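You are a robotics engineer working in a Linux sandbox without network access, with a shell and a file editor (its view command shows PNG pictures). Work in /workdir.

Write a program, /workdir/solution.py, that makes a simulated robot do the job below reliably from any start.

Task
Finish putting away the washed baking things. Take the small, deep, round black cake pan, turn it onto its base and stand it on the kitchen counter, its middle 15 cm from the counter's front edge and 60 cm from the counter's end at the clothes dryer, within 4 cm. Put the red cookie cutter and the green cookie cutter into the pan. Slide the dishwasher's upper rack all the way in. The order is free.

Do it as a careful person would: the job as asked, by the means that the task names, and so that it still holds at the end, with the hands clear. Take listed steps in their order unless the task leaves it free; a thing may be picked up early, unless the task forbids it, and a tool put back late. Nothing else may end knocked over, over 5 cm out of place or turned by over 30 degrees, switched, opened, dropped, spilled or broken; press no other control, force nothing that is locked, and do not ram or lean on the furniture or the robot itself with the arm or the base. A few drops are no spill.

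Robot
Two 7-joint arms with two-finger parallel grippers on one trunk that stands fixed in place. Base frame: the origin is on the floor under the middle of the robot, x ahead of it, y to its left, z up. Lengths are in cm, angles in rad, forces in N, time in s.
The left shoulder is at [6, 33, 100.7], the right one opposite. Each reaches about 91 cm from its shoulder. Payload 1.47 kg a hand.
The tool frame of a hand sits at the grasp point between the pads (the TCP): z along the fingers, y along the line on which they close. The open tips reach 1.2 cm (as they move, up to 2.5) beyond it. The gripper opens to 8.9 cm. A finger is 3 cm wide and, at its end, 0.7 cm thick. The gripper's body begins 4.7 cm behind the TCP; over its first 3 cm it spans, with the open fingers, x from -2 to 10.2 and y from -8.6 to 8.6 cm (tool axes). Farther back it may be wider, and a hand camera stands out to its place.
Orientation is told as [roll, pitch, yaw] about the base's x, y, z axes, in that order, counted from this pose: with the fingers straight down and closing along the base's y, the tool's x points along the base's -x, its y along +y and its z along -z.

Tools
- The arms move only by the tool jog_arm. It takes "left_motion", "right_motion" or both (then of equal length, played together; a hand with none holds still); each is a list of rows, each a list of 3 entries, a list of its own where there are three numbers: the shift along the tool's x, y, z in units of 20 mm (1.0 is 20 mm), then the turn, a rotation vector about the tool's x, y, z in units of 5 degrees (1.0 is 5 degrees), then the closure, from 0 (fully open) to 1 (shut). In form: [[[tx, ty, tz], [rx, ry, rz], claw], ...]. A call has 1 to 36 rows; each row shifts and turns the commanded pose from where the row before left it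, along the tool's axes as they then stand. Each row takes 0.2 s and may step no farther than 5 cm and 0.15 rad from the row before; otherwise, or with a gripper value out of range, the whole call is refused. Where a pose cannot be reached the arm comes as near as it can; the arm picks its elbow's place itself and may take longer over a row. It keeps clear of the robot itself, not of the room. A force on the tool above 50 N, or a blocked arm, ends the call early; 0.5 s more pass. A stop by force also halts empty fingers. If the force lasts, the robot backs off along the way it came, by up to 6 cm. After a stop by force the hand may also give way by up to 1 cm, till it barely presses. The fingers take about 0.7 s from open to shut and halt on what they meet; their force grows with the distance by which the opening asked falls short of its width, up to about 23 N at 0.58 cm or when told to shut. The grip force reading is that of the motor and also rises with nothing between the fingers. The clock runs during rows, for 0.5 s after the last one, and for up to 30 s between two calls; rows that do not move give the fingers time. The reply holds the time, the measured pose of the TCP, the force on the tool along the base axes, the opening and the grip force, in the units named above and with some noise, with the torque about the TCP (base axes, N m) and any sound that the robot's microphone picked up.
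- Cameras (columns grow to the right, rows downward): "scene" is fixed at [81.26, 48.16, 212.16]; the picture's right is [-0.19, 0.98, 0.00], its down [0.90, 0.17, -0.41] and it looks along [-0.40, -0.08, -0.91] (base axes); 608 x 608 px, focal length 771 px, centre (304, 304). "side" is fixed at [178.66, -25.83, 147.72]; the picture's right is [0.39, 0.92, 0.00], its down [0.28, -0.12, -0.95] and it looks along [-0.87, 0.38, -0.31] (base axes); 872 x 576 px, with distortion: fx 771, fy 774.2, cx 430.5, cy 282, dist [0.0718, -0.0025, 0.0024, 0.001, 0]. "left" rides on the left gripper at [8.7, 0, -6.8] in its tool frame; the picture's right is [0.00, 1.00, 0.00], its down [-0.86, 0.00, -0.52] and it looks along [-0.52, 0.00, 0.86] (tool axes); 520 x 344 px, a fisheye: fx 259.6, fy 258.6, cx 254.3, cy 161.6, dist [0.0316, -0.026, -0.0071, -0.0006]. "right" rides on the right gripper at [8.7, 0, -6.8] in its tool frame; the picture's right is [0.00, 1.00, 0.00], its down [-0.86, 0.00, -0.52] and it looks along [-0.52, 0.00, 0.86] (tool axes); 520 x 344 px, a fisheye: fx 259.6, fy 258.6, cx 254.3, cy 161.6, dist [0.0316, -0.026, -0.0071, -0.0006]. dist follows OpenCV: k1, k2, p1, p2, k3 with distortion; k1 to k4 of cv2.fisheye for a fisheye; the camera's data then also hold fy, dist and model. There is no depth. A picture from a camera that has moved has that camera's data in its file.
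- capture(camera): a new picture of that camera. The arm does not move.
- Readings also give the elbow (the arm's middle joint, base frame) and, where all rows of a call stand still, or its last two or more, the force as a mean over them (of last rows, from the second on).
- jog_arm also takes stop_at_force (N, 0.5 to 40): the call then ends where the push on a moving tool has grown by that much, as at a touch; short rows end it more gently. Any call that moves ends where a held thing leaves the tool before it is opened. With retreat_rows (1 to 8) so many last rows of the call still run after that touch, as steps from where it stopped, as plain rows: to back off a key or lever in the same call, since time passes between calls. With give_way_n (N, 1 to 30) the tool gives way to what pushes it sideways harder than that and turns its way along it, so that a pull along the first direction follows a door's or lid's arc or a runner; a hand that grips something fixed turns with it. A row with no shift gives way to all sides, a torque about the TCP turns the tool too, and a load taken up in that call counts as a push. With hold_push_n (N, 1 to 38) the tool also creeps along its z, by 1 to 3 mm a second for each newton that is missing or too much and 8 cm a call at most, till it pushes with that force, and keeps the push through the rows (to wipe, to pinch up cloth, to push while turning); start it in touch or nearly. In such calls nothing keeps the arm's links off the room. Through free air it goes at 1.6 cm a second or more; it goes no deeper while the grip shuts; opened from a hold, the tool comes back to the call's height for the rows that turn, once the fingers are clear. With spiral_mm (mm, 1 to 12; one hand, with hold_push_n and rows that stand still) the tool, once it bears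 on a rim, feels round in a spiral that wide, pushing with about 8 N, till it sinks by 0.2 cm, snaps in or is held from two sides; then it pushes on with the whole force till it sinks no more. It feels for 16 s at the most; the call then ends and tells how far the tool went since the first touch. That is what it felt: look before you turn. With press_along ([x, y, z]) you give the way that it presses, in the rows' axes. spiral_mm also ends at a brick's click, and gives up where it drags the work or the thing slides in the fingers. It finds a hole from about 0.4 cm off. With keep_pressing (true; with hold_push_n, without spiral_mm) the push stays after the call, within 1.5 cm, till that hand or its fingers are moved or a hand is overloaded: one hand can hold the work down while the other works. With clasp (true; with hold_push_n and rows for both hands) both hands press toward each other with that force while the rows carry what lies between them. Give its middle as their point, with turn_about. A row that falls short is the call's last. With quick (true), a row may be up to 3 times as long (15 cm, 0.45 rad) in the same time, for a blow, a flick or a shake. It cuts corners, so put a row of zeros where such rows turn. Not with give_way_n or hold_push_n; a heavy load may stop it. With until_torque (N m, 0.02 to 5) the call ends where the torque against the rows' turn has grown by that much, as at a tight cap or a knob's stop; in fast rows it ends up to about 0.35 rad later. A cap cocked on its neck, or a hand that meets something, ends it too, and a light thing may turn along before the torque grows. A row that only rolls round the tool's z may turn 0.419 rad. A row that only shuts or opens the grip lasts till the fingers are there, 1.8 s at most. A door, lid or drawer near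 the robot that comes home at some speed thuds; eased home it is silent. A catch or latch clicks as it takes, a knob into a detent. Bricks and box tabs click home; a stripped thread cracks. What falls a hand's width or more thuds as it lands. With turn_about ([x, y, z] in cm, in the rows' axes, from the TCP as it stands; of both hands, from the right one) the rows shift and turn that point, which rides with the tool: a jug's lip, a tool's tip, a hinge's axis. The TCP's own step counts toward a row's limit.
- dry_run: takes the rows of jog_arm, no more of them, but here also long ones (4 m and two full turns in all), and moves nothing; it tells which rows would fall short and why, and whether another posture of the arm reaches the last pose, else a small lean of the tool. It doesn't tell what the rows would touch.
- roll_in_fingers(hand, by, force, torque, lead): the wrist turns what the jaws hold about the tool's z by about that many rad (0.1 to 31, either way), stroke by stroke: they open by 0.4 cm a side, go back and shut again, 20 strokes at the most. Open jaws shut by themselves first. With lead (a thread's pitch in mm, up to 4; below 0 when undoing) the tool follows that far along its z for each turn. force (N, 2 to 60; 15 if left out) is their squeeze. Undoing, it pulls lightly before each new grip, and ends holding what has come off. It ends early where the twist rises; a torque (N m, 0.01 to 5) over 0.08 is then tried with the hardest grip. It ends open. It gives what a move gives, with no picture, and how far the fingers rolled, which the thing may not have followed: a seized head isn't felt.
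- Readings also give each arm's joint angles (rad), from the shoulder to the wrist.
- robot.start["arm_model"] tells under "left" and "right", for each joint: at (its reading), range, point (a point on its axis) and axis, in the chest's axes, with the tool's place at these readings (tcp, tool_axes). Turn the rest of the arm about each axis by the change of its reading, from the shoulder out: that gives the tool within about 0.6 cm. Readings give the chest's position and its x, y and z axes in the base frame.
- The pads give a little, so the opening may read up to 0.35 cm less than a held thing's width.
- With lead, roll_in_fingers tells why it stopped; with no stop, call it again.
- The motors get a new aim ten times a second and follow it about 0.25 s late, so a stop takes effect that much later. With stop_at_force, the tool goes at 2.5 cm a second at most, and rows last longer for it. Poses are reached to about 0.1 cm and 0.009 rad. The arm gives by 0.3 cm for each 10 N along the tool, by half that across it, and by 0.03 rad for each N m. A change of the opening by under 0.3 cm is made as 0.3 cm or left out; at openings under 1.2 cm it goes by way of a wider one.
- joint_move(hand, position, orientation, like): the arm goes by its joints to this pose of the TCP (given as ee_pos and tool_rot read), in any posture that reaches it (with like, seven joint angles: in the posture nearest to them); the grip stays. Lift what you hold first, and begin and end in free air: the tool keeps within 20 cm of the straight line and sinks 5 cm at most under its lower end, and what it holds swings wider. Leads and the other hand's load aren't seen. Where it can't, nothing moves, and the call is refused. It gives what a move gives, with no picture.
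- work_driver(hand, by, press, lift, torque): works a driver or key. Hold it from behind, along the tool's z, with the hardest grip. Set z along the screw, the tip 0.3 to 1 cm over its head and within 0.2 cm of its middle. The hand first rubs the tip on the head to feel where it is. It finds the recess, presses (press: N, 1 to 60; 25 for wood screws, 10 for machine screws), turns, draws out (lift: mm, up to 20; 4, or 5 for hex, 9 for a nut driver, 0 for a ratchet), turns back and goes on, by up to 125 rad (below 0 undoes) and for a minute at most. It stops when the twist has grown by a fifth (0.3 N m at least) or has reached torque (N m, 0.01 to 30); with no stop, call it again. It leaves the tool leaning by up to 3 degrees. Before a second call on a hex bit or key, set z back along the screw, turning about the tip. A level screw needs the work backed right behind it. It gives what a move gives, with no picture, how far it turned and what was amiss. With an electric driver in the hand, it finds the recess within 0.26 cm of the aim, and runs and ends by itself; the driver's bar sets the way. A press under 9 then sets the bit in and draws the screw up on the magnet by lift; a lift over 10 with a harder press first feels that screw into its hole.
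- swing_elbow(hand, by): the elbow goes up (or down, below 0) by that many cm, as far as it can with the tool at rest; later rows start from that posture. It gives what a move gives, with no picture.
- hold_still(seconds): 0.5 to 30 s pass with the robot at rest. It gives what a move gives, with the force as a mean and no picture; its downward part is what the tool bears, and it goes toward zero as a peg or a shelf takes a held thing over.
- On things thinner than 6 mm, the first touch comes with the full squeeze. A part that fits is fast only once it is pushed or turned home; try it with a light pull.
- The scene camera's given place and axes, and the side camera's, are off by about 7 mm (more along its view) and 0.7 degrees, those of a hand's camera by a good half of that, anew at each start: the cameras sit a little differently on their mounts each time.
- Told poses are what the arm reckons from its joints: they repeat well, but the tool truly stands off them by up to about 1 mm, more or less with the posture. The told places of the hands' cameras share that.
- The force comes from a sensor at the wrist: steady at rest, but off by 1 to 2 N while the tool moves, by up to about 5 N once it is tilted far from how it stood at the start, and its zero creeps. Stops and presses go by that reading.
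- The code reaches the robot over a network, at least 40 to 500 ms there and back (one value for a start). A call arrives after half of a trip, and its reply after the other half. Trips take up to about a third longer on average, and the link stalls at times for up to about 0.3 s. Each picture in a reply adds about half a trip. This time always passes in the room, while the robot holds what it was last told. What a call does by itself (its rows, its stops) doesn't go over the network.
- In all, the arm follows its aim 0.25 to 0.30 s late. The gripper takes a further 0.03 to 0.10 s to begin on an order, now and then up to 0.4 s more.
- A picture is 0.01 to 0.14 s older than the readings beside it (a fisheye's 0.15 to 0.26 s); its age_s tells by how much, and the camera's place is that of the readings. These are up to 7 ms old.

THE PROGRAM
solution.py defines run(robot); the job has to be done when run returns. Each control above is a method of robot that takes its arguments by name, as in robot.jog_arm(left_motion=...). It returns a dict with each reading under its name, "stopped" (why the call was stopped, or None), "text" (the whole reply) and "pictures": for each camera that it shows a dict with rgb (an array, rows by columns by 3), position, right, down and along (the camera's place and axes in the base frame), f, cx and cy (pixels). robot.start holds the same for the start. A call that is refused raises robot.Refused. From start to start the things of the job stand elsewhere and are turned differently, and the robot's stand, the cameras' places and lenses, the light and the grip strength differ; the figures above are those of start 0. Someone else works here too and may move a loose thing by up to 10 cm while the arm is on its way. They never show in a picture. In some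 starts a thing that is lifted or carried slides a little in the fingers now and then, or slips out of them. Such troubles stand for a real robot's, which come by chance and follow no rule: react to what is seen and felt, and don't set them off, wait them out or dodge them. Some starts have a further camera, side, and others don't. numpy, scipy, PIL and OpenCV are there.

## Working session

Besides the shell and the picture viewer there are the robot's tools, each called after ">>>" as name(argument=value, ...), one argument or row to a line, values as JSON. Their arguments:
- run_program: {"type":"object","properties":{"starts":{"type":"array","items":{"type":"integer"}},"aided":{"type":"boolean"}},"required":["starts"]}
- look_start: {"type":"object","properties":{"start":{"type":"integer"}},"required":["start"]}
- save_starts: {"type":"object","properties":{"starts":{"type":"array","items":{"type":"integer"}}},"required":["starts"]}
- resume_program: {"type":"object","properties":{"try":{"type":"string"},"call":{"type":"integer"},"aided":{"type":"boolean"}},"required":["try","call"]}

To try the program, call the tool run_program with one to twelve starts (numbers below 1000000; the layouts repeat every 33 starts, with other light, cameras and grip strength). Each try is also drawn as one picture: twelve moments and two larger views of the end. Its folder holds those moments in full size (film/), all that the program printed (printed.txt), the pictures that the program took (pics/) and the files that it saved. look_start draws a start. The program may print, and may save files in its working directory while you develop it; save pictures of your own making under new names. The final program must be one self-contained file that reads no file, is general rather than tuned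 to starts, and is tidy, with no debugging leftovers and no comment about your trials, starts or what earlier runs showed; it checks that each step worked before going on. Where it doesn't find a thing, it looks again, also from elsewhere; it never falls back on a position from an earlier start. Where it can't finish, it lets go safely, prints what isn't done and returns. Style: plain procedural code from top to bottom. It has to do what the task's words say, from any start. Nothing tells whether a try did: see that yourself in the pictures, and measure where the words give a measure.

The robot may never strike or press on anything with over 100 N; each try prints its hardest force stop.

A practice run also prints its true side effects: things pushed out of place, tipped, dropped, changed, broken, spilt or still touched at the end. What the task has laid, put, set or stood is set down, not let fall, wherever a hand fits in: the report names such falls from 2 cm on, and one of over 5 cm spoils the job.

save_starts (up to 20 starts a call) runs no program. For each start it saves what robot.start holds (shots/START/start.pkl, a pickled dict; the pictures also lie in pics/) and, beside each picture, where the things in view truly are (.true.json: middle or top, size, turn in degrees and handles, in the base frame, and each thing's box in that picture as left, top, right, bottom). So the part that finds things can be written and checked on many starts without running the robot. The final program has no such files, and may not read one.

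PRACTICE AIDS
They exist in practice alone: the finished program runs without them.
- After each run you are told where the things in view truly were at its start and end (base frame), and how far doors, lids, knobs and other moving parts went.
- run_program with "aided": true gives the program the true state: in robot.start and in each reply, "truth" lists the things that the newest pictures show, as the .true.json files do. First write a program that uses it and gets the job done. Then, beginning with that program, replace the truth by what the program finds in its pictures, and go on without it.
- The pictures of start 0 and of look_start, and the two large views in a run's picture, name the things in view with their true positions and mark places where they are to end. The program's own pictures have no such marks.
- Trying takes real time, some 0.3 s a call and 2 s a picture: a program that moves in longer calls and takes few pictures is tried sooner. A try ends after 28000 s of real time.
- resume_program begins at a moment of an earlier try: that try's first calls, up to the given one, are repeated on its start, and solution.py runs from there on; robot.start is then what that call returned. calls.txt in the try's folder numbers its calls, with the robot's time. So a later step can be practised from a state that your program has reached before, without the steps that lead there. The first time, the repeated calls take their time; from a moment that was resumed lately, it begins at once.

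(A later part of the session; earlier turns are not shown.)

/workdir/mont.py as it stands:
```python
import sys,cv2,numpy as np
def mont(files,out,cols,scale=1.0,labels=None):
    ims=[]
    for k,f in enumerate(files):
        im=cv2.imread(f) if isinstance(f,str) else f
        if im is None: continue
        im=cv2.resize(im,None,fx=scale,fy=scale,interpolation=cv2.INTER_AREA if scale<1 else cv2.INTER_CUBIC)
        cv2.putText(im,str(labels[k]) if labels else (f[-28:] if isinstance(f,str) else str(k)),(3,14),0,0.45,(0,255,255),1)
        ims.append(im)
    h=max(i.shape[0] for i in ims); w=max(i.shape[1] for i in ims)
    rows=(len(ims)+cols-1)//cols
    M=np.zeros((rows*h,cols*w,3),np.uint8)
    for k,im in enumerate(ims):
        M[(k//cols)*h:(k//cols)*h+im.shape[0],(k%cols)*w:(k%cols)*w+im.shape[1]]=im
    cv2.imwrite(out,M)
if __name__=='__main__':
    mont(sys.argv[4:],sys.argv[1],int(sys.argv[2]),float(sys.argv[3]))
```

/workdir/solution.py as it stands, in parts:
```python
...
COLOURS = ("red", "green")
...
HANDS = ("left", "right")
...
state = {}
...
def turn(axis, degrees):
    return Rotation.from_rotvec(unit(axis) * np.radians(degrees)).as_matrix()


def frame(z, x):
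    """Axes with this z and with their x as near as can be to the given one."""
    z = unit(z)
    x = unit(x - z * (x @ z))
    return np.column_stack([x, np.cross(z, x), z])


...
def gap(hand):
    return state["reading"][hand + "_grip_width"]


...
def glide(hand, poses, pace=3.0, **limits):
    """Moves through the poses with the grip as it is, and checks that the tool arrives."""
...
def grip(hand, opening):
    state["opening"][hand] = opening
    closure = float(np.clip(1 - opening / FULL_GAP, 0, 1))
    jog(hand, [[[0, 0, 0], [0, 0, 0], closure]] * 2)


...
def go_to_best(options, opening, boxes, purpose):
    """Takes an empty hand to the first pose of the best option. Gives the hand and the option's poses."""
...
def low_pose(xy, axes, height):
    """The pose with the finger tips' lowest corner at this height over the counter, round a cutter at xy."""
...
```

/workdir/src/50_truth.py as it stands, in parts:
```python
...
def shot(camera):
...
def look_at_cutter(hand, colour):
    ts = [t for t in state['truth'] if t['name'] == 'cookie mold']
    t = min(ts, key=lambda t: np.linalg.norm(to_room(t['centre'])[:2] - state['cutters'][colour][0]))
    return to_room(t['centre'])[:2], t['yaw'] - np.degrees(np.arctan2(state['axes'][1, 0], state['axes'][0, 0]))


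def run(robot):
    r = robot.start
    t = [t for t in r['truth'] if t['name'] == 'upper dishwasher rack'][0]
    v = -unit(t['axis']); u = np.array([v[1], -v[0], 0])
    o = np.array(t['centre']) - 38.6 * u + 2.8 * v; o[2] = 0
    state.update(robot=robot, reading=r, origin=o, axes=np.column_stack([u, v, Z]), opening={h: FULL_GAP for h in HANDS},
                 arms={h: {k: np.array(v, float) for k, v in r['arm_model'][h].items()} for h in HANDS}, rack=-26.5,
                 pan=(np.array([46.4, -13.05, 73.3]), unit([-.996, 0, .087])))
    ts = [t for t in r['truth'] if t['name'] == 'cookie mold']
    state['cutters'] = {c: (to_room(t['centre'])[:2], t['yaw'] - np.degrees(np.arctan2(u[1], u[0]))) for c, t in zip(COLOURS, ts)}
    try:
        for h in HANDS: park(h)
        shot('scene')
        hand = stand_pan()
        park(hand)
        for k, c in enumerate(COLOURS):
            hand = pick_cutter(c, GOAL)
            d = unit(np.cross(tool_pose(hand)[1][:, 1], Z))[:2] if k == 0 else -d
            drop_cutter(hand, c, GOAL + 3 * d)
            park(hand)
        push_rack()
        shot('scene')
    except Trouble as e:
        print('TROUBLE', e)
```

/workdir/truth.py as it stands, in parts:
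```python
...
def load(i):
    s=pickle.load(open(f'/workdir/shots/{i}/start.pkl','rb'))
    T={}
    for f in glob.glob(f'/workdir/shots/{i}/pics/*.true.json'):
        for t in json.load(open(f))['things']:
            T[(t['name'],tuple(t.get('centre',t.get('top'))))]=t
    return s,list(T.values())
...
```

>>> run_program(
  starts=[0],
  aided=true,
)

```text
start 0: the program ran to its end; ended at 76 s after 50 calls; force stops 0; side effects: none; picture: runs/006_start0/film.png
truly, at the start (base frame, cm): cake pan middle [63.4, 41.0, 73.3], turned -90.0 degrees; left counter top [27.0, 67.0, 91.0], turned -90.0 degrees; cookie mold middle [30.0, 56.7, 91.6], turned 148.0 degrees; cookie mold middle [42.6, 63.0, 91.6], turned -46.0 degrees; upper dishwasher rack middle [55.6, 51.2, 67.5], slid to 36.0 (shut 0.0, open 38.0); cup size dial middle [52.8, 62.2, 113.2], turned to 60.0 degrees (shut 0.0, open 120.0); brewer lid middle [57.0, 68.5, 117.3], turned to -0.0 degrees (shut 0.0, open 80.0); brew button middle [61.0, 62.6, 113.2], slid to -0.0 (shut 0.0, open 0.3); pod coffee brewer middle [57.0, 77.5, 104.0], turned 0.0 degrees
truly, at the end (base frame, cm): cake pan middle [17.2, 68.8, 93.1], turned -89.0 degrees; left counter top [27.0, 67.0, 91.0], turned -90.0 degrees; cookie mold middle [27.1, 59.6, 91.6], turned 100.0 degrees; cookie mold middle [42.6, 63.0, 91.6], turned -46.0 degrees; upper dishwasher rack middle [55.6, 51.2, 67.5], slid to 36.0 (shut 0.0, open 38.0); cup size dial middle [52.8, 62.2, 113.2], turned to 60.0 degrees (shut 0.0, open 120.0); shaker cup middle [-7.5, 70.0, 99.3], turned -90.0 degrees; shaker lid middle [-7.5, 70.0, 109.9], turned -90.0 degrees; pod coffee brewer middle [57.0, 77.5, 104.0], turned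 0.0 degrees; brewer lid middle [57.0, 68.5, 117.3], turned to -0.0 degrees (shut 0.0, open 80.0); brew button middle [61.0, 62.6, 113.2], slid to -0.0 (shut 0.0, open 0.3); radio tuning knob middle [3.5, 82.8, 125.8], turned to 40.0 degrees (shut 0.0, open 240.0); bug lamp switch middle [30.3, 96.8, 118.2], turned to -0.0 degrees (shut 0.0, open 40.0); brewer water tank middle [57.0, 87.5, 102.8], turned -90.0 degrees; bug lamp tray middle [26.6, 103.7, 93.0], slid to 0.0 (shut 0.0, open 6.0); bug lamp middle [27.0, 104.5, 106.0], turned -28.0 degrees
truly, parts that move: upper dishwasher rack slides from 0 (shut) to 380 (open) mm: 360 at the start, 360 to 360 on the way, 360 at the end; cup size dial turns from 0 (shut) to 120 (open) degrees: 60 at the start, 60 to 60 on the way, 60 at the end; brewer lid turns from 0 (shut) to 80 (open) degrees: -0 at the start, -0 to -0 on the way, -0 at the end; brew button slides from 0 (shut) to 3 (open) mm: -0 at the start, -0 to -0 on the way, -0 at the end; radio tuning knob turns from 0 (shut) to 240 (open) degrees: 40 at the start, 40 to 40 on the way, 40 at the end; bug lamp switch turns from 0 (shut) to 40 (open) degrees: -0 at the start, -0 to -0 on the way, -0 at the end; radio power button slides from 0 (shut) to 3 (open) mm: -0 at the start, -0 to -0 on the way, -0 at the end; towel chest top drawer slides from 0 (shut) to 370 (open) mm: 0 at the start, 0 to 0 on the way, 0 at the end
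tter left 1.1 1 [ 13.    2.7 102.6] [ 0.  0. -1.] [-0.64  0.77  0.  ] 
swing left [-0.76 -0.48 -0.01  2.33 -0.01  1.3   1.5 ] [ 0.  0. -0. -0. -0.  0.  0.] t=63.7 p=[ 13.02   2.66 102.64] F=[0.1 0.  0.2] M=[-0.01  0.    0.01] w=2.41 g=0.1 q=[-0.76 -0.48 -0.01  2.32 -0.01  1.3   1.5 ] stop=None 
jog left 2 {} t=65.3 p=[ 13.     2.66 102.62] F=[ 0.2  0.  -0.1] M=[-0.01  0.02  0.01] w=7.34 g=0.0 q=[-0.76 -0.48 -0.02  2.33 -0.01  1.3   1.5 ] stop=None 
shot 10 [('cake ', [0.2, 14.8, 93.1], 0, -89.0), ('cooki', [13.0, 2.7, 91.6], 0, 148.0), ('cooki', [25.6, 9.0, 91.6], 0, -46.0)] 
moved [0. 0.] 
jog left 2 {} t=66.8 p=[12.97  2.7  96.61] F=[0.1 0.1 0.1] M=[-0.02  0.   -0.01] w=7.34 g=0.0 q=[-0.76 -0.45 -0.02  2.47 -0.01  1.12  1.5 ] stop=None 
jog left 12 {'stop_at_force': 4} t=70.1 p=[13.11  2.85 92.79] F=[0.5 0.5 1. ] M=[-0.04  0.02  0.  ] w=7.34 g=0.2 q=[-0.76 -0.4  -0.02  2.55 -0.01  0.99  1.5 ] stop=stopped in row 12 (left hand): the force on the tool changed by as much as was asked; the commanded pose now lies on the row's line, as far along as the tool got stopped in row 12 (left hand): the force on the tool changed by as much as was asked; the commanded pose now lies on the row's line, as far along as the tool got
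touch at [ 0.11        0.15       -0.85415569] 
jog left 2 {} t=71.2 p=[12.99  2.73 93.62] F=[ 0.3 -0.1  0. ] M=[ 0.01  0.03 -0.01] w=7.34 g=0.0 q=[-0.76 -0.42 -0.02  2.54 -0.01  1.02  1.5 ] stop=None 
jog left 2 {} t=72.7 p=[13.03  2.77 93.67] F=[0.4 0.  2.4] M=[-0.05  0.01 -0.02] w=4.79 g=22.9 q=[-0.76 -0.42 -0.02  2.54 -0.01  1.02  1.5 ] stop=None 
shot 11 [('cake ', [0.2, 14.8, 93.1], 0, -89.0), ('cooki', [13.0, 2.8, 91.6], 0, 130.0), ('cooki', [25.6, 9.0, 91.6], 0, -46.0)] 
jog left 6 {} t=74.9 p=[ 12.98   2.65 101.36] F=[ 0.1 -0.1 -0.1] M=[ 0.01  0.01 -0.02] w=4.79 g=22.4 q=[-0.75 -0.48 -0.02  2.36 -0.01  1.26  1.5 ] stop=None 
shot 12 [('cake ', [0.2, 14.8, 93.1], 0, -89.0), ('cooki', [13.0, 2.7, 98.9], 0, 130.0), ('cooki', [25.6, 9.0, 91.6], 0, -46.0)] 
jog left 6 {} t=76.3 p=[  8.41   6.75 101.32] F=[0.3 0.  0. ] M=[-0.01  0.03 -0.01] w=0.0 g=17.4 q=[-0.81 -0.48 -0.13  2.36 -0.06  1.26  1.36] stop=stopped in row 3 (left hand): the held thing left the tool; the commanded pose is now the measured one stopped in row 3 (left hand): the held thing left the tool; the commanded pose is now the measured one
TROUBLE the left arm was stopped: stopped in row 3 (left hand): the held thing left the tool; the commanded pose is now the measured one
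```

```bash
cd /workdir/runs/006_start0; ls; cut -c1-260 printed.txt | head -52; cat calls.txt | tail -12
```

```text
calls.txt
film
film.png
pics
printed.txt
shot_001.pkl
shot_002.pkl
shot_003.pkl
shot_004.pkl
shot_005.pkl
shot_006.pkl
shot_007.pkl
shot_008.pkl
shot_009.pkl
shot_010.pkl
shot_011.pkl
shot_012.pkl
solution.py
plan its resting place left -2.71 1 [  4.    5.  122.7] [-0. -0. -1.] [-0.87  0.5   0.  ] 
swing left [-1.05 -0.48  0.17  1.85  0.08  1.76  1.98] [ 0.02  0.01 -0.01 -0.   -0.01  0.    0.  ] t=1.4 p=[ 11.26   1.38 118.6 ] F=[0.1 0.  0.1] M=[ 0.   -0.01 -0.02] w=8.87 g=0.2 q=[-1.04 -0.47  0.16  1.84  0.08  1.76  1.99] stop=None 
swing left [-1.05 -0.44  0.    1.7   0.    1.88  1.57] [ 0.03  0.   -0.02 -0.   -0.01  0.    0.01] t=2.8 p=[  3.98   5.02 122.66] F=[ 0.1 -0.2  0. ] M=[0.03 0.   0.01] w=8.87 g=0.1 q=[-1.02 -0.44 -0.02  1.7  -0.01  1.88  1.58] stop=None 
jog left 2 {} t=3.9 p=[  4.02   4.99 122.65] F=[ 0.1 -0.1 -0.2] M=[ 0.02  0.   -0.01] w=8.87 g=0.1 q=[-1.02 -0.44 -0.02  1.7  -0.01  1.88  1.58] stop=None 
plan its resting place right -2.03 1 [   4.  -113.   122.7] [-0. -0. -1.] [-0.87 -0.5   0.  ] 
swing right [ 0.53 -0.17  0.07  1.67  0.01  1.63 -1.58] [ 0.01  0.   -0.01 -0.01 -0.    0.01  0.  ] t=5.6 p=[ 23.21 -63.19 115.68] F=[ 0.4 -0.2 -0.1] M=[0.02 0.06 0.  ] w=8.87 g=0.1 q=[ 0.53 -0.16  0.07  1.67  0.01  1.64 -1.58] stop=None 
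swing right [ 0.21 -0.22  0.06  1.68  0.01  1.68 -0.95] [ 0.03  0.   -0.02 -0.   -0.   -0.    0.01] t=7.4 p=[ 27.02 -76.14 117.37] F=[ 0.3  0.  -0.1] M=[0.   0.05 0.  ] w=8.87 g=0.0 q=[ 0.24 -0.22  0.04  1.68  0.    1.68 -0.95] stop=None 
swing right [-0.1  -0.28  0.04  1.68  0.01  1.73 -0.32] [ 0.06 -0.   -0.04  0.01 -0.01 -0.    0.02] t=9.0 p=[ 26.18 -88.89 118.82] F=[ 0.4 -0.8  0. ] M=[0.11 0.06 0.  ] w=8.87 g=0.1 q=[-0.04 -0.28  0.    1.69 -0.01  1.73 -0.3 ] stop=None 
swing right [-0.42 -0.33  0.03  1.69  0.    1.78  0.31] [ 0.01  0.01 -0.01 -0.01 -0.    0.    0.01] t=10.7 p=[ 21.35 -99.99 120.32] F=[ 0.1 -0.2  0.2] M=[0.03 0.02 0.  ] w=8.87 g=0.2 q=[-0.4  -0.33  0.02  1.68  0.    1.79  0.32] stop=None 
swing right [-0.73 -0.39  0.02  1.69  0.    1.83  0.94] [ 0.03 -0.   -0.02  0.   -0.   -0.    0.01] t=12.5 p=[  13.53 -108.22  121.57] F=[ 0.   0.  -0.1] M=[0. 0. 0.] w=8.87 g=0.0 q=[-0.71 -0.39 -0.    1.7  -0.    1.83  0.95] stop=None 
swing right [-1.05 -0.44  0.    1.7   0.    1.88  1.57] [ 0.03 -0.   -0.01  0.   -0.01  0.    0.01] t=14.1 p=[   3.99 -112.96  122.69] F=[-0.2 -0.5  0. ] M=[ 0.08 -0.02  0.  ] w=8.87 g=0.1 q=[-1.02 -0.44 -0.01  1.7  -0.01  1.88  1.58] stop=None 
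jog right 2 {} t=15.3 p=[   4.02 -112.95  122.7 ] F=[-0.1 -0.2  0.1] M=[ 0.04 -0.01  0.  ] w=8.87 g=0.1 q=[-1.02 -0.44 -0.01  1.7  -0.01  1.88  1.58] stop=None 
shot 1 [('cake ', [46.4, -13.0, 73.3], 85, -90.0), ('cooki', [13.0, 2.7, 91.6], 0, 148.0), ('cooki', [25.6, 9.0, 91.6], 0, -46.0)] 
plan the pan left 2.17 3 [ 36.9 -15.   82.8] [ 0.94 -0.18 -0.29] [0.3  0.85 0.44] 
swing left [-0.91 -0.39  0.08  1.92  0.55  1.8   0.92] [ 0.  0.  0. -0. -0.  0. -0.] t=20.4 p=[ 19.81  -7.79 116.52] F=[ 0.4  0.8 -0.5] M=[-0.16  0.02 -0.03] w=8.87 g=0.1 q=[-0.91 -0.39  0.08  1.92  0.55  1.8   0.91] stop=None 
swing left [-0.8  -0.34  0.17  2.15  1.12  1.71  0.25] [ 0.05  0.   -0.04 -0.   -0.01 -0.02  0.01] t=22.3 p=[ 28.77 -21.15 116.16] F=[ 0.7  1.4 -1.5] M=[-0.3  -0.04 -0.15] w=8.87 g=0.0 q=[-0.75 -0.33  0.13  2.15  1.1   1.69  0.26] stop=None 
swing left [-0.61 -0.15  0.29  2.24  1.51  1.46 -0.25] [ 0.03  0.   -0.03  0.   -0.   -0.   -0.  ] t=23.8 p=[ 37.06 -30.38 112.55] F=[ 0.8  1.1 -2.2] M=[-0.33 -0.13 -0.16] w=8.87 g=0.0 q=[-0.58 -0.15  0.26  2.24  1.51  1.46 -0.25] stop=None 
swing left [-0.47  0.03  0.45  2.33  1.91  1.23 -0.75] [ 0.05 -0.   -0.05 -0.    0.   -0.    0.  ] t=25.3 p=[ 40.87 -39.19 105.09] F=[ 1.4  1.4 -1.9] M=[-0.27 -0.16 -0.25] w=8.87 g=0.2 q=[-0.42  0.03  0.39  2.33  1.91  1.23 -0.75] stop=None 
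swing left [-0.49  0.13  0.31  2.49  2.24  1.13 -1.34] [ 0.01 -0.   -0.01  0.    0.   -0.    0.  ] t=26.9 p=[ 42.58 -26.56  94.82] F=[ 1.8  1.2 -1.2] M=[-0.14 -0.15 -0.29] w=8.87 g=0.0 q=[-0.47  0.13  0.3   2.49  2.24  1.12 -1.34] stop=None 
swing left [-0.55  0.22  0.22  2.65  2.56  1.02 -1.94] [ 0.05 -0.   -0.05 -0.   -0.    0.    0.01] t=28.5 p=[ 36.84 -14.92  82.82] F=[ 1.8  0.6 -0.4] M=[-0.06  0.   -0.13] w=8.87 g=0.0 q=[-0.5   0.22  0.17  2.65  2.56  1.02 -1.92] stop=None 
jog left 2 {} t=30.0 p=[ 36.86 -15.    82.82] F=[ 1.8  0.6 -0.2] M=[-0.06  0.02 -0.14] w=3.43 g=0.1 q=[-0.5   0.22  0.17  2.65  2.57  1.02 -1.92] stop=None 
choice [ 0.08 -0.5   0.86] 15 -1 0 
shot 2 [('cake ', [46.4, -13.0, 73.3], 85, -90.0), ('cooki', [13.0, 2.7, 91.6], 0, 148.0), ('cooki', [25.6, 9.0, 91.6], 0, -46.0)] 
jog left 2 {} t=31.5 p=[ 41.6  -15.93  81.42] F=[ 1.7  0.5 -0.4] M=[-0.05  0.   -0.11] w=3.43 g=0.0 q=[-0.45  0.36  0.19  2.49  2.63  0.98 -1.96] stop=None 
shot 3 [('cake ', [46.4, -13.0, 73.3], 85, -90.0), ('cooki', [13.0, 2.7, 91.6], 0, 148.0), ('cooki', [25.6, 9.0, 91.6], 0, -46.0)] 
jog left 10 {'stop_at_force': 4} t=34.5 p=[ 45.28 -16.51  80.12] F=[ 1.8  0.6 -0.2] M=[-0.05  0.03 -0.14] w=3.43 g=0.1 q=[-0.44  0.48  0.22  2.35  2.67  0.94 -1.98] stop=None 
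jog left 2 {} t=36.0 p=[ 45.28 -16.52  80.16] F=[ 1.1  0.2 -0.3] M=[-0.05  0.17 -0.08] w=0.51 g=22.0 q=[-0.44  0.47  0.22  2.35  2.67  0.93 -1.99] stop=None 
shot 4 [('cake ', [46.5, -13.2, 73.3], 86, -91.0), ('cooki', [13.0, 2.7, 91.6], 0, 148.0), ('cooki', [25.6, 9.0, 91.6], 0, -46.0)] 
jog left 10 {} t=39.0 p=[ 45.23 -16.63  91.68] F=[ 2.3  0.2 -2.4] M=[-0.1  -0.01 -0.11] w=0.51 g=22.5 q=[-0.42  0.13  0.25  2.39  2.6   0.7  -1.76] stop=None 
shot 5 [('cake ', [46.6, -13.3, 84.8], 86, -91.0), ('cooki', [13.0, 2.7, 91.6], 0, 148.0), ('cooki', [25.6, 9.0, 91.6], 0, -46.0)] 
jog left 15 {} t=43.2 p=[ 31.23 -16.5   99.8 ] F=[ 0.2  0.  -2.5] M=[-0.09 -0.09 -0.01] w=0.51 g=22.0 q=[-0.56  0.02  0.39  1.9   0.13  1.46  0.86] stop=None 
shot 6 [('cake ', [24.7, -13.0, 97.7], 3, -90.0), ('cooki', [13.0, 2.7, 91.6], 0, 148.0), ('cooki', [25.6, 9.0, 91.6], 0, -46.0)] 
jog left 19 {} t=48.0 p=[ 6.64 11.29 97.66] F=[-0.2  0.3 -2.6] M=[-0.12 -0.14  0.01] w=0.51 g=21.9 q=[-0.98 -0.12 -0.04  2.12 -0.09  1.42  0.08] stop=None 
shot 7 [('cake ', [0.0, 14.7, 95.6], 3, -89.0), ('cooki', [13.0, 2.7, 91.6], 0, 148.0), ('cooki', [25.6, 9.0, 91.6], 0, -46.0)] 
jog left 10 {'stop_at_force': 4} t=50.7 p=[ 6.85 11.38 95.04] F=[ 0.4 -0.2 -0.8] M=[0.02 0.04 0.  ] w=0.51 g=22.4 q=[-0.97 -0.1  -0.04  2.17 -0.1   1.34  0.08] stop=stopped in row 9 (left hand): the force on the tool changed by as much as was asked; the comman
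shot 8 [('cake ', [0.2, 14.8, 93.2], 1, -89.0), ('cooki', [13.0, 2.7, 91.6], 0, 148.0), ('cooki', [25.6, 9.0, 91.6], 0, -46.0)] 
jog left 2 {} t=52.3 p=[ 6.83 11.4  95.04] F=[ 0.   0.1 -0.4] M=[-0.04  0.    0.01] w=2.41 g=0.0 q=[-0.97 -0.1  -0.04  2.17 -0.09  1.34  0.07] stop=None 
jog left 9 {} t=54.8 p=[  7.58  12.07 106.87] F=[-0.1  0.2 -0.8] M=[-0.05  0.01  0.  ] w=2.41 g=0.0 q=[-0.95 -0.11 -0.05  1.84 -0.08  1.68  0.06] stop=None 
shot 9 [('cake ', [0.2, 14.8, 93.1], 0, -89.0), ('cooki', [13.0, 2.7, 91.6], 0, 148.0), ('cooki', [25.6, 9.0, 91.6], 0, -46.0)] 
plan its resting place left -2.64 1 [  4.    5.  122.7] [-0. -0. -1.] [-0.87  0.5   0.  ] 
swing left [-0.93 -0.22 -0.07  1.79 -0.07  1.75  0.58] [-0.04 -0.    0.04  0.01  0.01 -0.   -0.  ] t=56.7 p=[  6.94  10.33 112.55] F=[ 0.   0.1 -0.5] M=[-0.02  0.02 -0.02] w=2.41 g=0.0 q=[-0.97 -0.22 -0.03  1.8  -0.06  1.74  0.57] stop=None 
swing left [-0.91 -0.33 -0.08  1.75 -0.06  1.82  1.1 ] [ 0.02  0.   -0.01 -0.   -0.    0.    0.01] t=58.2 p=[  5.74   8.01 117.91] F=[-0.1  0.1 -0.3] M=[-0.03 -0.02 -0.01] w=2.41 g=0.1 q=[-0.9  -0.33 -0.09  1.74 -0.06  1.82  1.11] stop=None 
swing left [-0.9  -0.44 -0.09  1.7  -0.04  1.89  1.62] [ 0.01 -0.    0.    0.   -0.   -0.    0.01] t=59.8 p=[  4.02   4.97 122.7 ] F=[ 0.   0.1 -0.2] M=[-0.02  0.01 -0.02] w=2.41 g=0.2 q=[-0.89 -0.45 -0.09  1.7  -0.05  1.88  1.63] stop=None 
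jog left 2 {} t=60.9 p=[  4.04   4.98 122.68] F=[ 0.1  0.  -0.2] M=[ 0.    0.01 -0.02] w=2.41 g=0.1 q=[-0.89 -0.44 -0.09  1.7  -0.05  1.88  1.63] stop=None 
plan the red cutter left 1.1 1 [ 13.    2.7 102.6] [ 0.  0. -1.] [-0.64  0.77  0.  ] 
swing left [-0.76 -0.48 -0.01  2.33 -0.01  1.3   1.5 ] [ 0.  0. -0. -0. -0.  0.  0.] t=63.7 p=[ 13.02   2.66 102.64] F=[0.1 0.  0.2] M=[-0.01  0.    0.01] w=2.41 g=0.1 q=[-0.76 -0.48 -0.01  2.32 -0.01  1.3   1.5 ] stop=None 
jog left 2 {} t=65.3 p=[ 13.     2.66 102.62] F=[ 0.2  0.  -0.1] M=[-0.01  0.02  0.01] w=7.34 g=0.0 q=[-0.76 -0.48 -0.02  2.33 -0.01  1.3   1.5 ] stop=None 
shot 10 [('cake ', [0.2, 14.8, 93.1], 0, -89.0), ('cooki', [13.0, 2.7, 91.6], 0, 148.0), ('cooki', [25.6, 9.0, 91.6], 0, -46.0)] 
moved [0. 0.] 
jog left 2 {} t=66.8 p=[12.97  2.7  96.61] F=[0.1 0.1 0.1] M=[-0.02  0.   -0.01] w=7.34 g=0.0 q=[-0.76 -0.45 -0.02  2.47 -0.01  1.12  1.5 ] stop=None 
jog left 12 {'stop_at_force': 4} t=70.1 p=[13.11  2.85 92.79] F=[0.5 0.5 1. ] M=[-0.04  0.02  0.  ] w=7.34 g=0.2 q=[-0.76 -0.4  -0.02  2.55 -0.01  0.99  1.5 ] stop=stopped in row 12 (left hand): the force on the tool changed by as much as was asked; the comman
touch at [ 0.11        0.15       -0.85415569] 
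39 60.9 s jog_arm
40 63.7 s joint_move
41 65.3 s jog_arm
42 65.5 s capture
43 66.8 s jog_arm
44 70.1 s jog_arm
45 71.2 s jog_arm
46 72.7 s jog_arm
47 72.9 s capture
48 74.9 s jog_arm
49 75.1 s capture
50 76.3 s jog_arm
```

View /workdir/runs/006_start0/film.png

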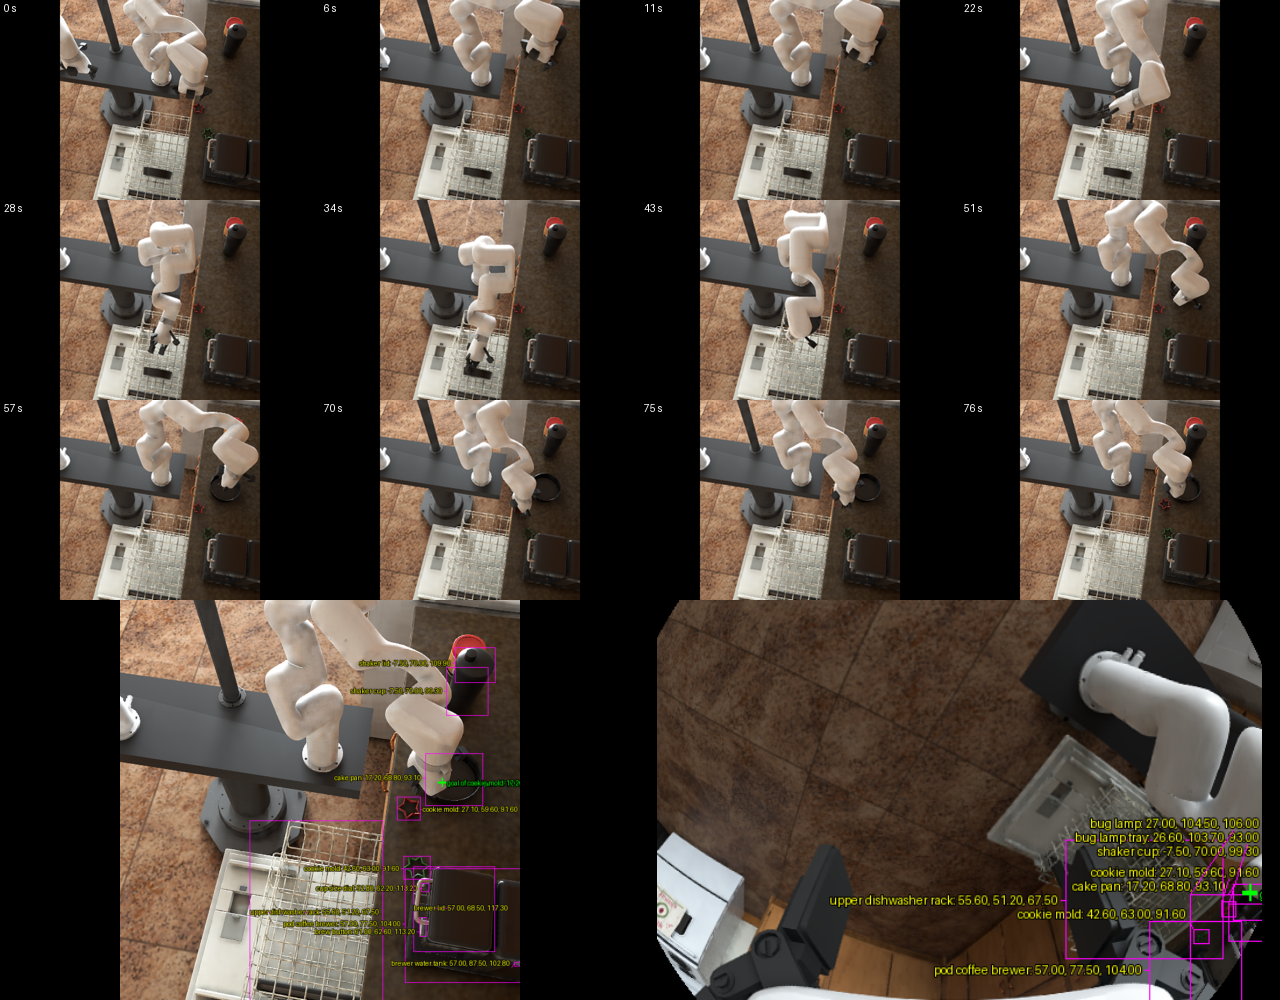

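```bash
cd /workdir; cat > shots.py <<'E'
import sys,glob,pickle,numpy as np,cv2
from mont import mont
def show(run,idx=None,cols=3,scale=1.2,out='v/a.png',gain=1.0):
    ims=[];lab=[]
    for f in sorted(glob.glob(f'runs/{run}*/shot_*.pkl')):
        n=int(f[-7:-4])
        if idx and n not in idx: continue
        s=pickle.load(open(f,'rb')); im=s['pic']['rgb'][:,:,::-1]
        if im.shape[0]>400: im=cv2.resize(im,None,fx=344/im.shape[0],fy=344/im.shape[0],interpolation=cv2.INTER_AREA)
        ims.append(cv2.convertScaleAbs(im,alpha=gain)); lab.append(f'{f[5:-13]} {n} {s["camera"]}')
    mont(ims,out,cols,scale,lab)
if __name__=='__main__': show(sys.argv[1],[int(a) for a in sys.argv[2:]],gain=1.3)
E
python3 shots.py 006
```

```text
(no output)
```

View /workdir/v/a.png

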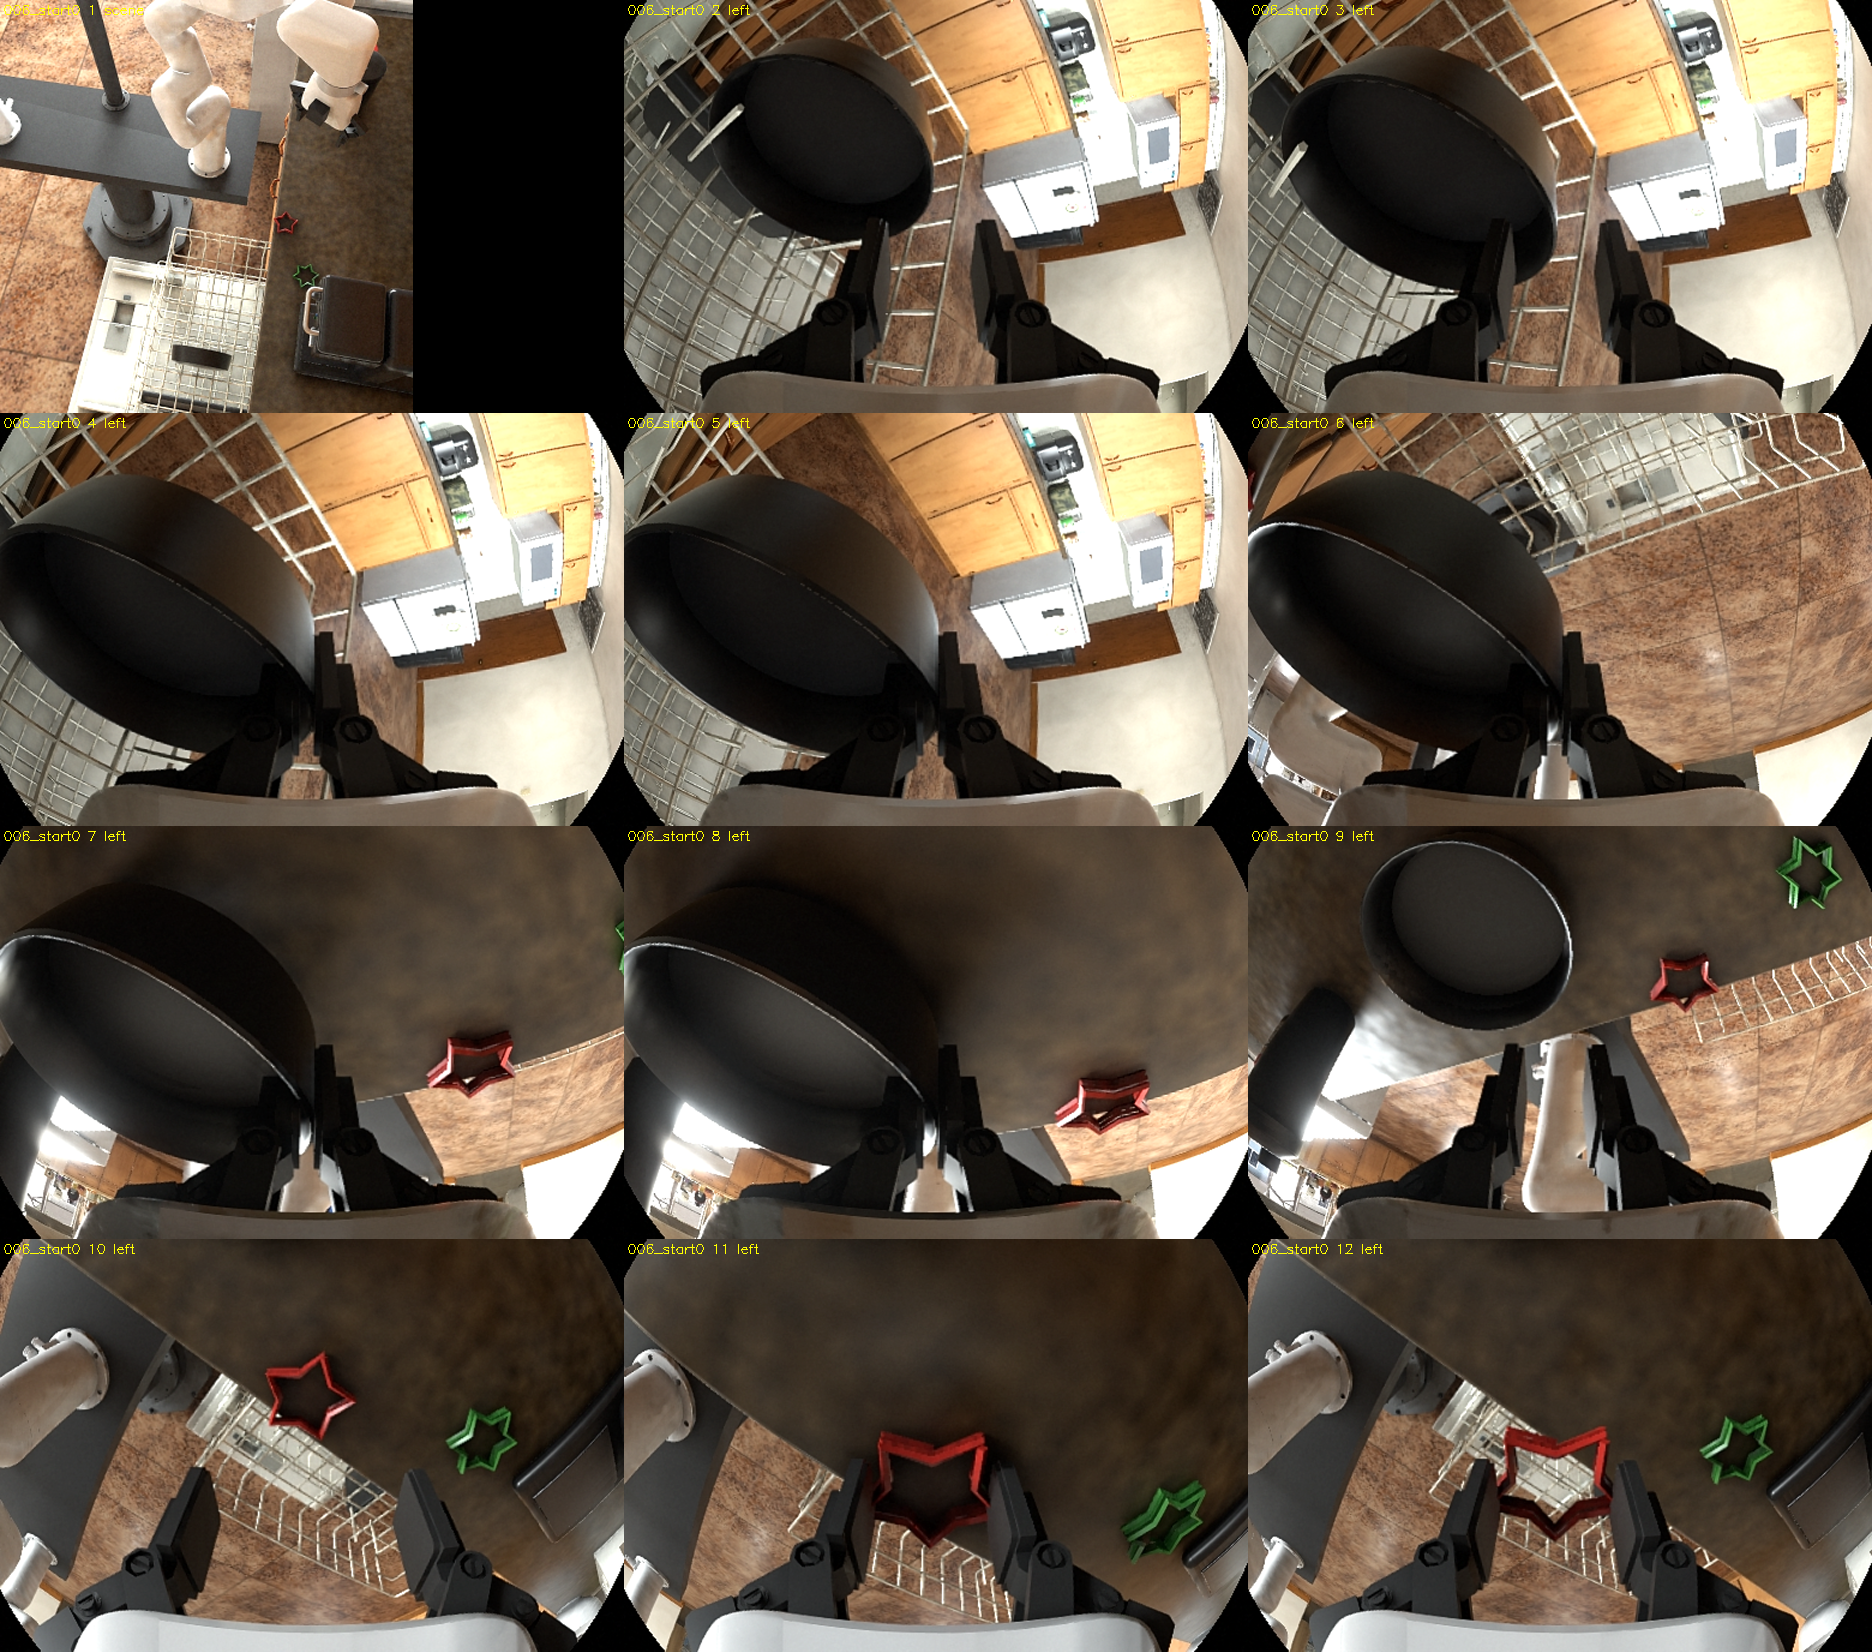

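```bash
cd /workdir; python3 - <<'E'
s=open('src/50_truth.py').read()
a=s.index("    try:\n        for h in HANDS: park")
open('ex2.py','w').write(s[:a]+'''    for c in COLOURS:
        xy, heading = state['cutters'][c]
        hand, poses = go_to_best([('left', 0, [low_pose(xy, turn(Z, 0) @ frame(-Z, X), 5)])], 8.9, [], 'x')
        for off in (0, 9, 18, 27, 36, 45, 54, 63, 72, 81, 90, 30, 60):
            shot('left')
            xy, heading = state['cutters'][c] = look_at_cutter('left', c)
            yaw = (heading + off + 90) % 180 - 90
            axes = frame(-Z, turn(Z, yaw) @ X)
            glide('left', [low_pose(xy, axes, 3), low_pose(xy, axes, 0.35)])
            grip('left', 0); w = gap('left')
            r = robot.capture(camera='left'); state['truth'] = r['truth']
            new = look_at_cutter('left', c)
            print('RESULT', c, off, 'width', w, 'turned', round((new[1] - heading + 180) % 360 - 180), 'moved', (new[0] - xy).round(1))
            grip('left', 8.9)
            glide('left', [low_pose(xy, axes, 3)])
        glide('left', [low_pose(xy, axes, 12)])
''')
E
cat src/{10_head,20_geom,30_kin,40_move,60_task}.py ex2.py > solution.py
```

```text
(no output)
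```

>>> run_program(
  starts=[9],
  aided=true,
)

```text
start 9: the program crashed; ended at 180 s after 133 calls; force stops 0; side effects: none; picture: runs/007_start9/film.png
truly, at the start (base frame, cm): cake pan middle [70.3, -12.3, 73.3], turned -135.0 degrees; left counter top [62.9, 31.8, 91.0], turned -135.0 degrees; cookie mold middle [66.7, 26.8, 91.6], turned 95.0 degrees; cookie mold middle [60.4, 31.1, 91.6], turned 138.0 degrees; upper dishwasher rack middle [72.0, 0.5, 67.5], slid to 36.0 (shut 0.0, open 38.0); shaker lid middle [40.7, 58.3, 109.9], turned -135.0 degrees; shaker cup middle [40.7, 58.3, 99.3], turned -135.0 degrees
truly, at the end (base frame, cm): cake pan middle [70.3, -12.3, 73.3], turned -135.0 degrees; left counter top [62.9, 31.8, 91.0], turned -135.0 degrees; cookie mold middle [69.1, 26.7, 91.6], turned 78.0 degrees; cookie mold middle [63.7, 28.5, 91.6], turned 168.0 degrees; upper dishwasher rack middle [72.0, 0.5, 67.5], slid to 36.0 (shut 0.0, open 38.0); cup size dial middle [77.8, 10.2, 113.2], turned to 60.0 degrees (shut 0.0, open 120.0); pod coffee brewer middle [91.6, 18.0, 104.0], turned -45.0 degrees; brewer lid middle [85.2, 11.7, 117.3], turned to -0.0 degrees (shut 0.0, open 80.0); shaker cup middle [40.7, 58.3, 99.3], turned -135.0 degrees; brewer water tank middle [98.6, 25.1, 102.8], turned -135.0 degrees; brew button middle [83.9, 4.7, 113.2], slid to -0.0 (shut 0.0, open 0.3); shaker lid middle [40.7, 58.3, 109.9], turned -135.0 degrees; bug lamp tray middle [88.6, 58.1, 93.0], slid to 0.0 (shut 0.0, open 6.0); bug lamp switch middle [86.3, 50.6, 118.2], turned to -0.0 degrees (shut 0.0, open 40.0); bug lamp middle [89.4, 58.3, 106.0], turned -73.0 degrees; radio tuning knob middle [57.5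, 59.6, 125.8], turned to 40.0 degrees (shut 0.0, open 240.0)
truly, parts that move: upper dishwasher rack slides from 0 (shut) to 380 (open) mm: 360 at the start, 360 to 360 on the way, 360 at the end; cup size dial turns from 0 (shut) to 120 (open) degrees: 60 at the start, 60 to 60 on the way, 60 at the end; brewer lid turns from 0 (shut) to 80 (open) degrees: -0 at the start, -0 to -0 on the way, -0 at the end; brew button slides from 0 (shut) to 3 (open) mm: -0 at the start, -0 to -0 on the way, -0 at the end; radio tuning knob turns from 0 (shut) to 240 (open) degrees: 40 at the start, 40 to 40 on the way, 40 at the end; bug lamp switch turns from 0 (shut) to 40 (open) degrees: -0 at the start, -0 to -0 on the way, -0 at the end; bug lamp tray slides from 0 (shut) to 60 (open) mm: 0 at the start, 0 to 0 on the way, 0 at the end; towel chest top drawer slides from 0 (shut) to 370 (open) mm: 0 at the start, 0 to 0 on the way, 0 at the end
1.11  0.46] stop=None 
RESULT green 45 width 0.0 turned 1 moved [ 2.3 -0.3]
jog left 2 {} t=158.0 p=[ 8.32 11.07 94.58] F=[ 0.1 -0.1 -0.1] M=[0.01 0.01 0.  ] w=8.85 g=0.0 q=[ 0.45  0.29 -0.48  1.77  0.15  1.11  0.46] stop=None 
jog left 1 {} t=159.1 p=[ 8.43 10.61 95.48] F=[ 0.1 -0.1 -0.2] M=[0.02 0.02 0.  ] w=8.85 g=0.0 q=[ 0.46  0.28 -0.48  1.76  0.14  1.14  0.47] stop=None 
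shot 20 [('cake ', [46.4, -13.1, 73.3], 85, -135.0), ('cooki', [15.8, 12.2, 91.6], 0, 91.0), ('cooki', [9.9, 10.8, 91.6], 0, 167.0)] 
jog left 3 {} t=161.2 p=[ 9.94 10.84 93.7 ] F=[-0.3 -0.1  0. ] M=[ 0.03 -0.03  0.  ] w=8.85 g=0.2 q=[ 0.46  0.34 -0.48  1.73  0.18  1.11  0.64] stop=None 
jog left 2 {} t=163.5 p=[ 9.87 10.98 94.6 ] F=[-3.7 -1.4 12.9] M=[-0.09  0.09 -0.02] w=0.0 g=21.9 q=[ 0.46  0.33 -0.48  1.72  0.17  1.13  0.65] stop=None 
RESULT green 54 width 0.0 turned 2 moved [2. 0.]
jog left 2 {} t=166.3 p=[ 9.85 10.97 94.61] F=[-0.1 -0.1 -0.3] M=[ 0.02 -0.01  0.01] w=8.85 g=0.0 q=[ 0.46  0.33 -0.48  1.72  0.17  1.13  0.65] stop=None 
jog left 1 {} t=167.4 p=[ 9.98 10.59 95.44] F=[-0.3 -0.  -0.2] M=[ 0.01 -0.02  0.  ] w=8.85 g=0.0 q=[ 0.47  0.32 -0.48  1.7   0.16  1.16  0.66] stop=None 
shot 21 [('cake ', [46.4, -13.1, 73.3], 85, -135.0), ('cooki', [16.5, 12.7, 91.6], 0, 79.0), ('cooki', [11.8, 10.8, 91.6], 0, 169.0)] 
jog left 23 {} t=173.6 p=[11.8  10.83 93.62] F=[-0.3 -0.1 -0.3] M=[ 0.03 -0.04  0.01] w=8.85 g=0.1 q=[ 0.16  0.35 -0.11  1.67  0.04  1.12 -2.2 ] stop=None 
jog left 2 {} t=175.5 p=[11.8  11.06 94.62] F=[-2.8 -0.3 13. ] M=[0.   0.08 0.01] w=0.0 g=22.2 q=[ 0.16  0.35 -0.11  1.66  0.04  1.13 -2.2 ] stop=None 
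RESULT green 63 width 0.0 turned -1 moved [2.1 0.4]
jog left 2 {} t=178.4 p=[11.81 11.07 94.63] F=[-0.2  0.1 -0.1] M=[-0.01 -0.03  0.  ] w=8.88 g=0.1 q=[ 0.16  0.35 -0.11  1.66  0.04  1.13 -2.2 ] stop=None 
jog left 1 {} t=179.5 p=[11.75 10.67 95.36] F=[-0.1 -0.1 -0.4] M=[ 0.03 -0.03  0.  ] w=8.88 g=0.1 q=[ 0.16  0.35 -0.1   1.63  0.04  1.18 -2.19] stop=None 
Traceback (most recent call last):
  File "solution.py", line 571, in run
    glide('left', [low_pose(xy, axes, 3)])
    ~~~~~^^^^^^^^^^^^^^^^^^^^^^^^^^^^^^^^^
  File "solution.py", line 316, in glide
    raise Trouble(f"the {hand} hand fell short")
<run_path>.Trouble: the left hand fell short
```

```bash
cd /workdir; grep RESULT runs/007*/printed.txt
```

```text
RESULT red 0 width 4.8 turned 0 moved [0. 0.]
RESULT red 9 width 4.83 turned 8 moved [-0.4  0.3]
RESULT red 18 width 4.8 turned 18 moved [-0.1  0.1]
RESULT red 27 width 6.39 turned 1 moved [0. 0.]
RESULT red 36 width 6.72 turned 0 moved [0. 0.]
RESULT red 45 width 6.81 turned 0 moved [0. 0.]
RESULT red 54 width 6.69 turned 0 moved [ 0.1 -0.1]
RESULT red 63 width 6.39 turned -1 moved [0. 0.]
RESULT red 72 width 4.8 turned -18 moved [0. 0.]
RESULT red 81 width 4.83 turned -8 moved [-0.2 -0.4]
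RESULT red 90 width 4.8 turned 0 moved [ 0.1 -0.1]
RESULT red 30 width 0.0 turned 0 moved [0.4 0.6]
RESULT red 60 width 6.57 turned 0 moved [0.1 0.1]
RESULT green 0 width 4.8 turned 0 moved [-0.1  0.1]
RESULT green 9 width 4.83 turned 9 moved [-0.4  0. ]
RESULT green 18 width 4.8 turned 18 moved [0.1 0.1]
RESULT green 27 width 6.45 turned 0 moved [0. 0.]
RESULT green 36 width 6.69 turned 1 moved [0. 0.]
RESULT green 45 width 0.0 turned 1 moved [ 2.3 -0.3]
RESULT green 54 width 0.0 turned 2 moved [2. 0.]
RESULT green 63 width 0.0 turned -1 moved [2.1 0.4]
```

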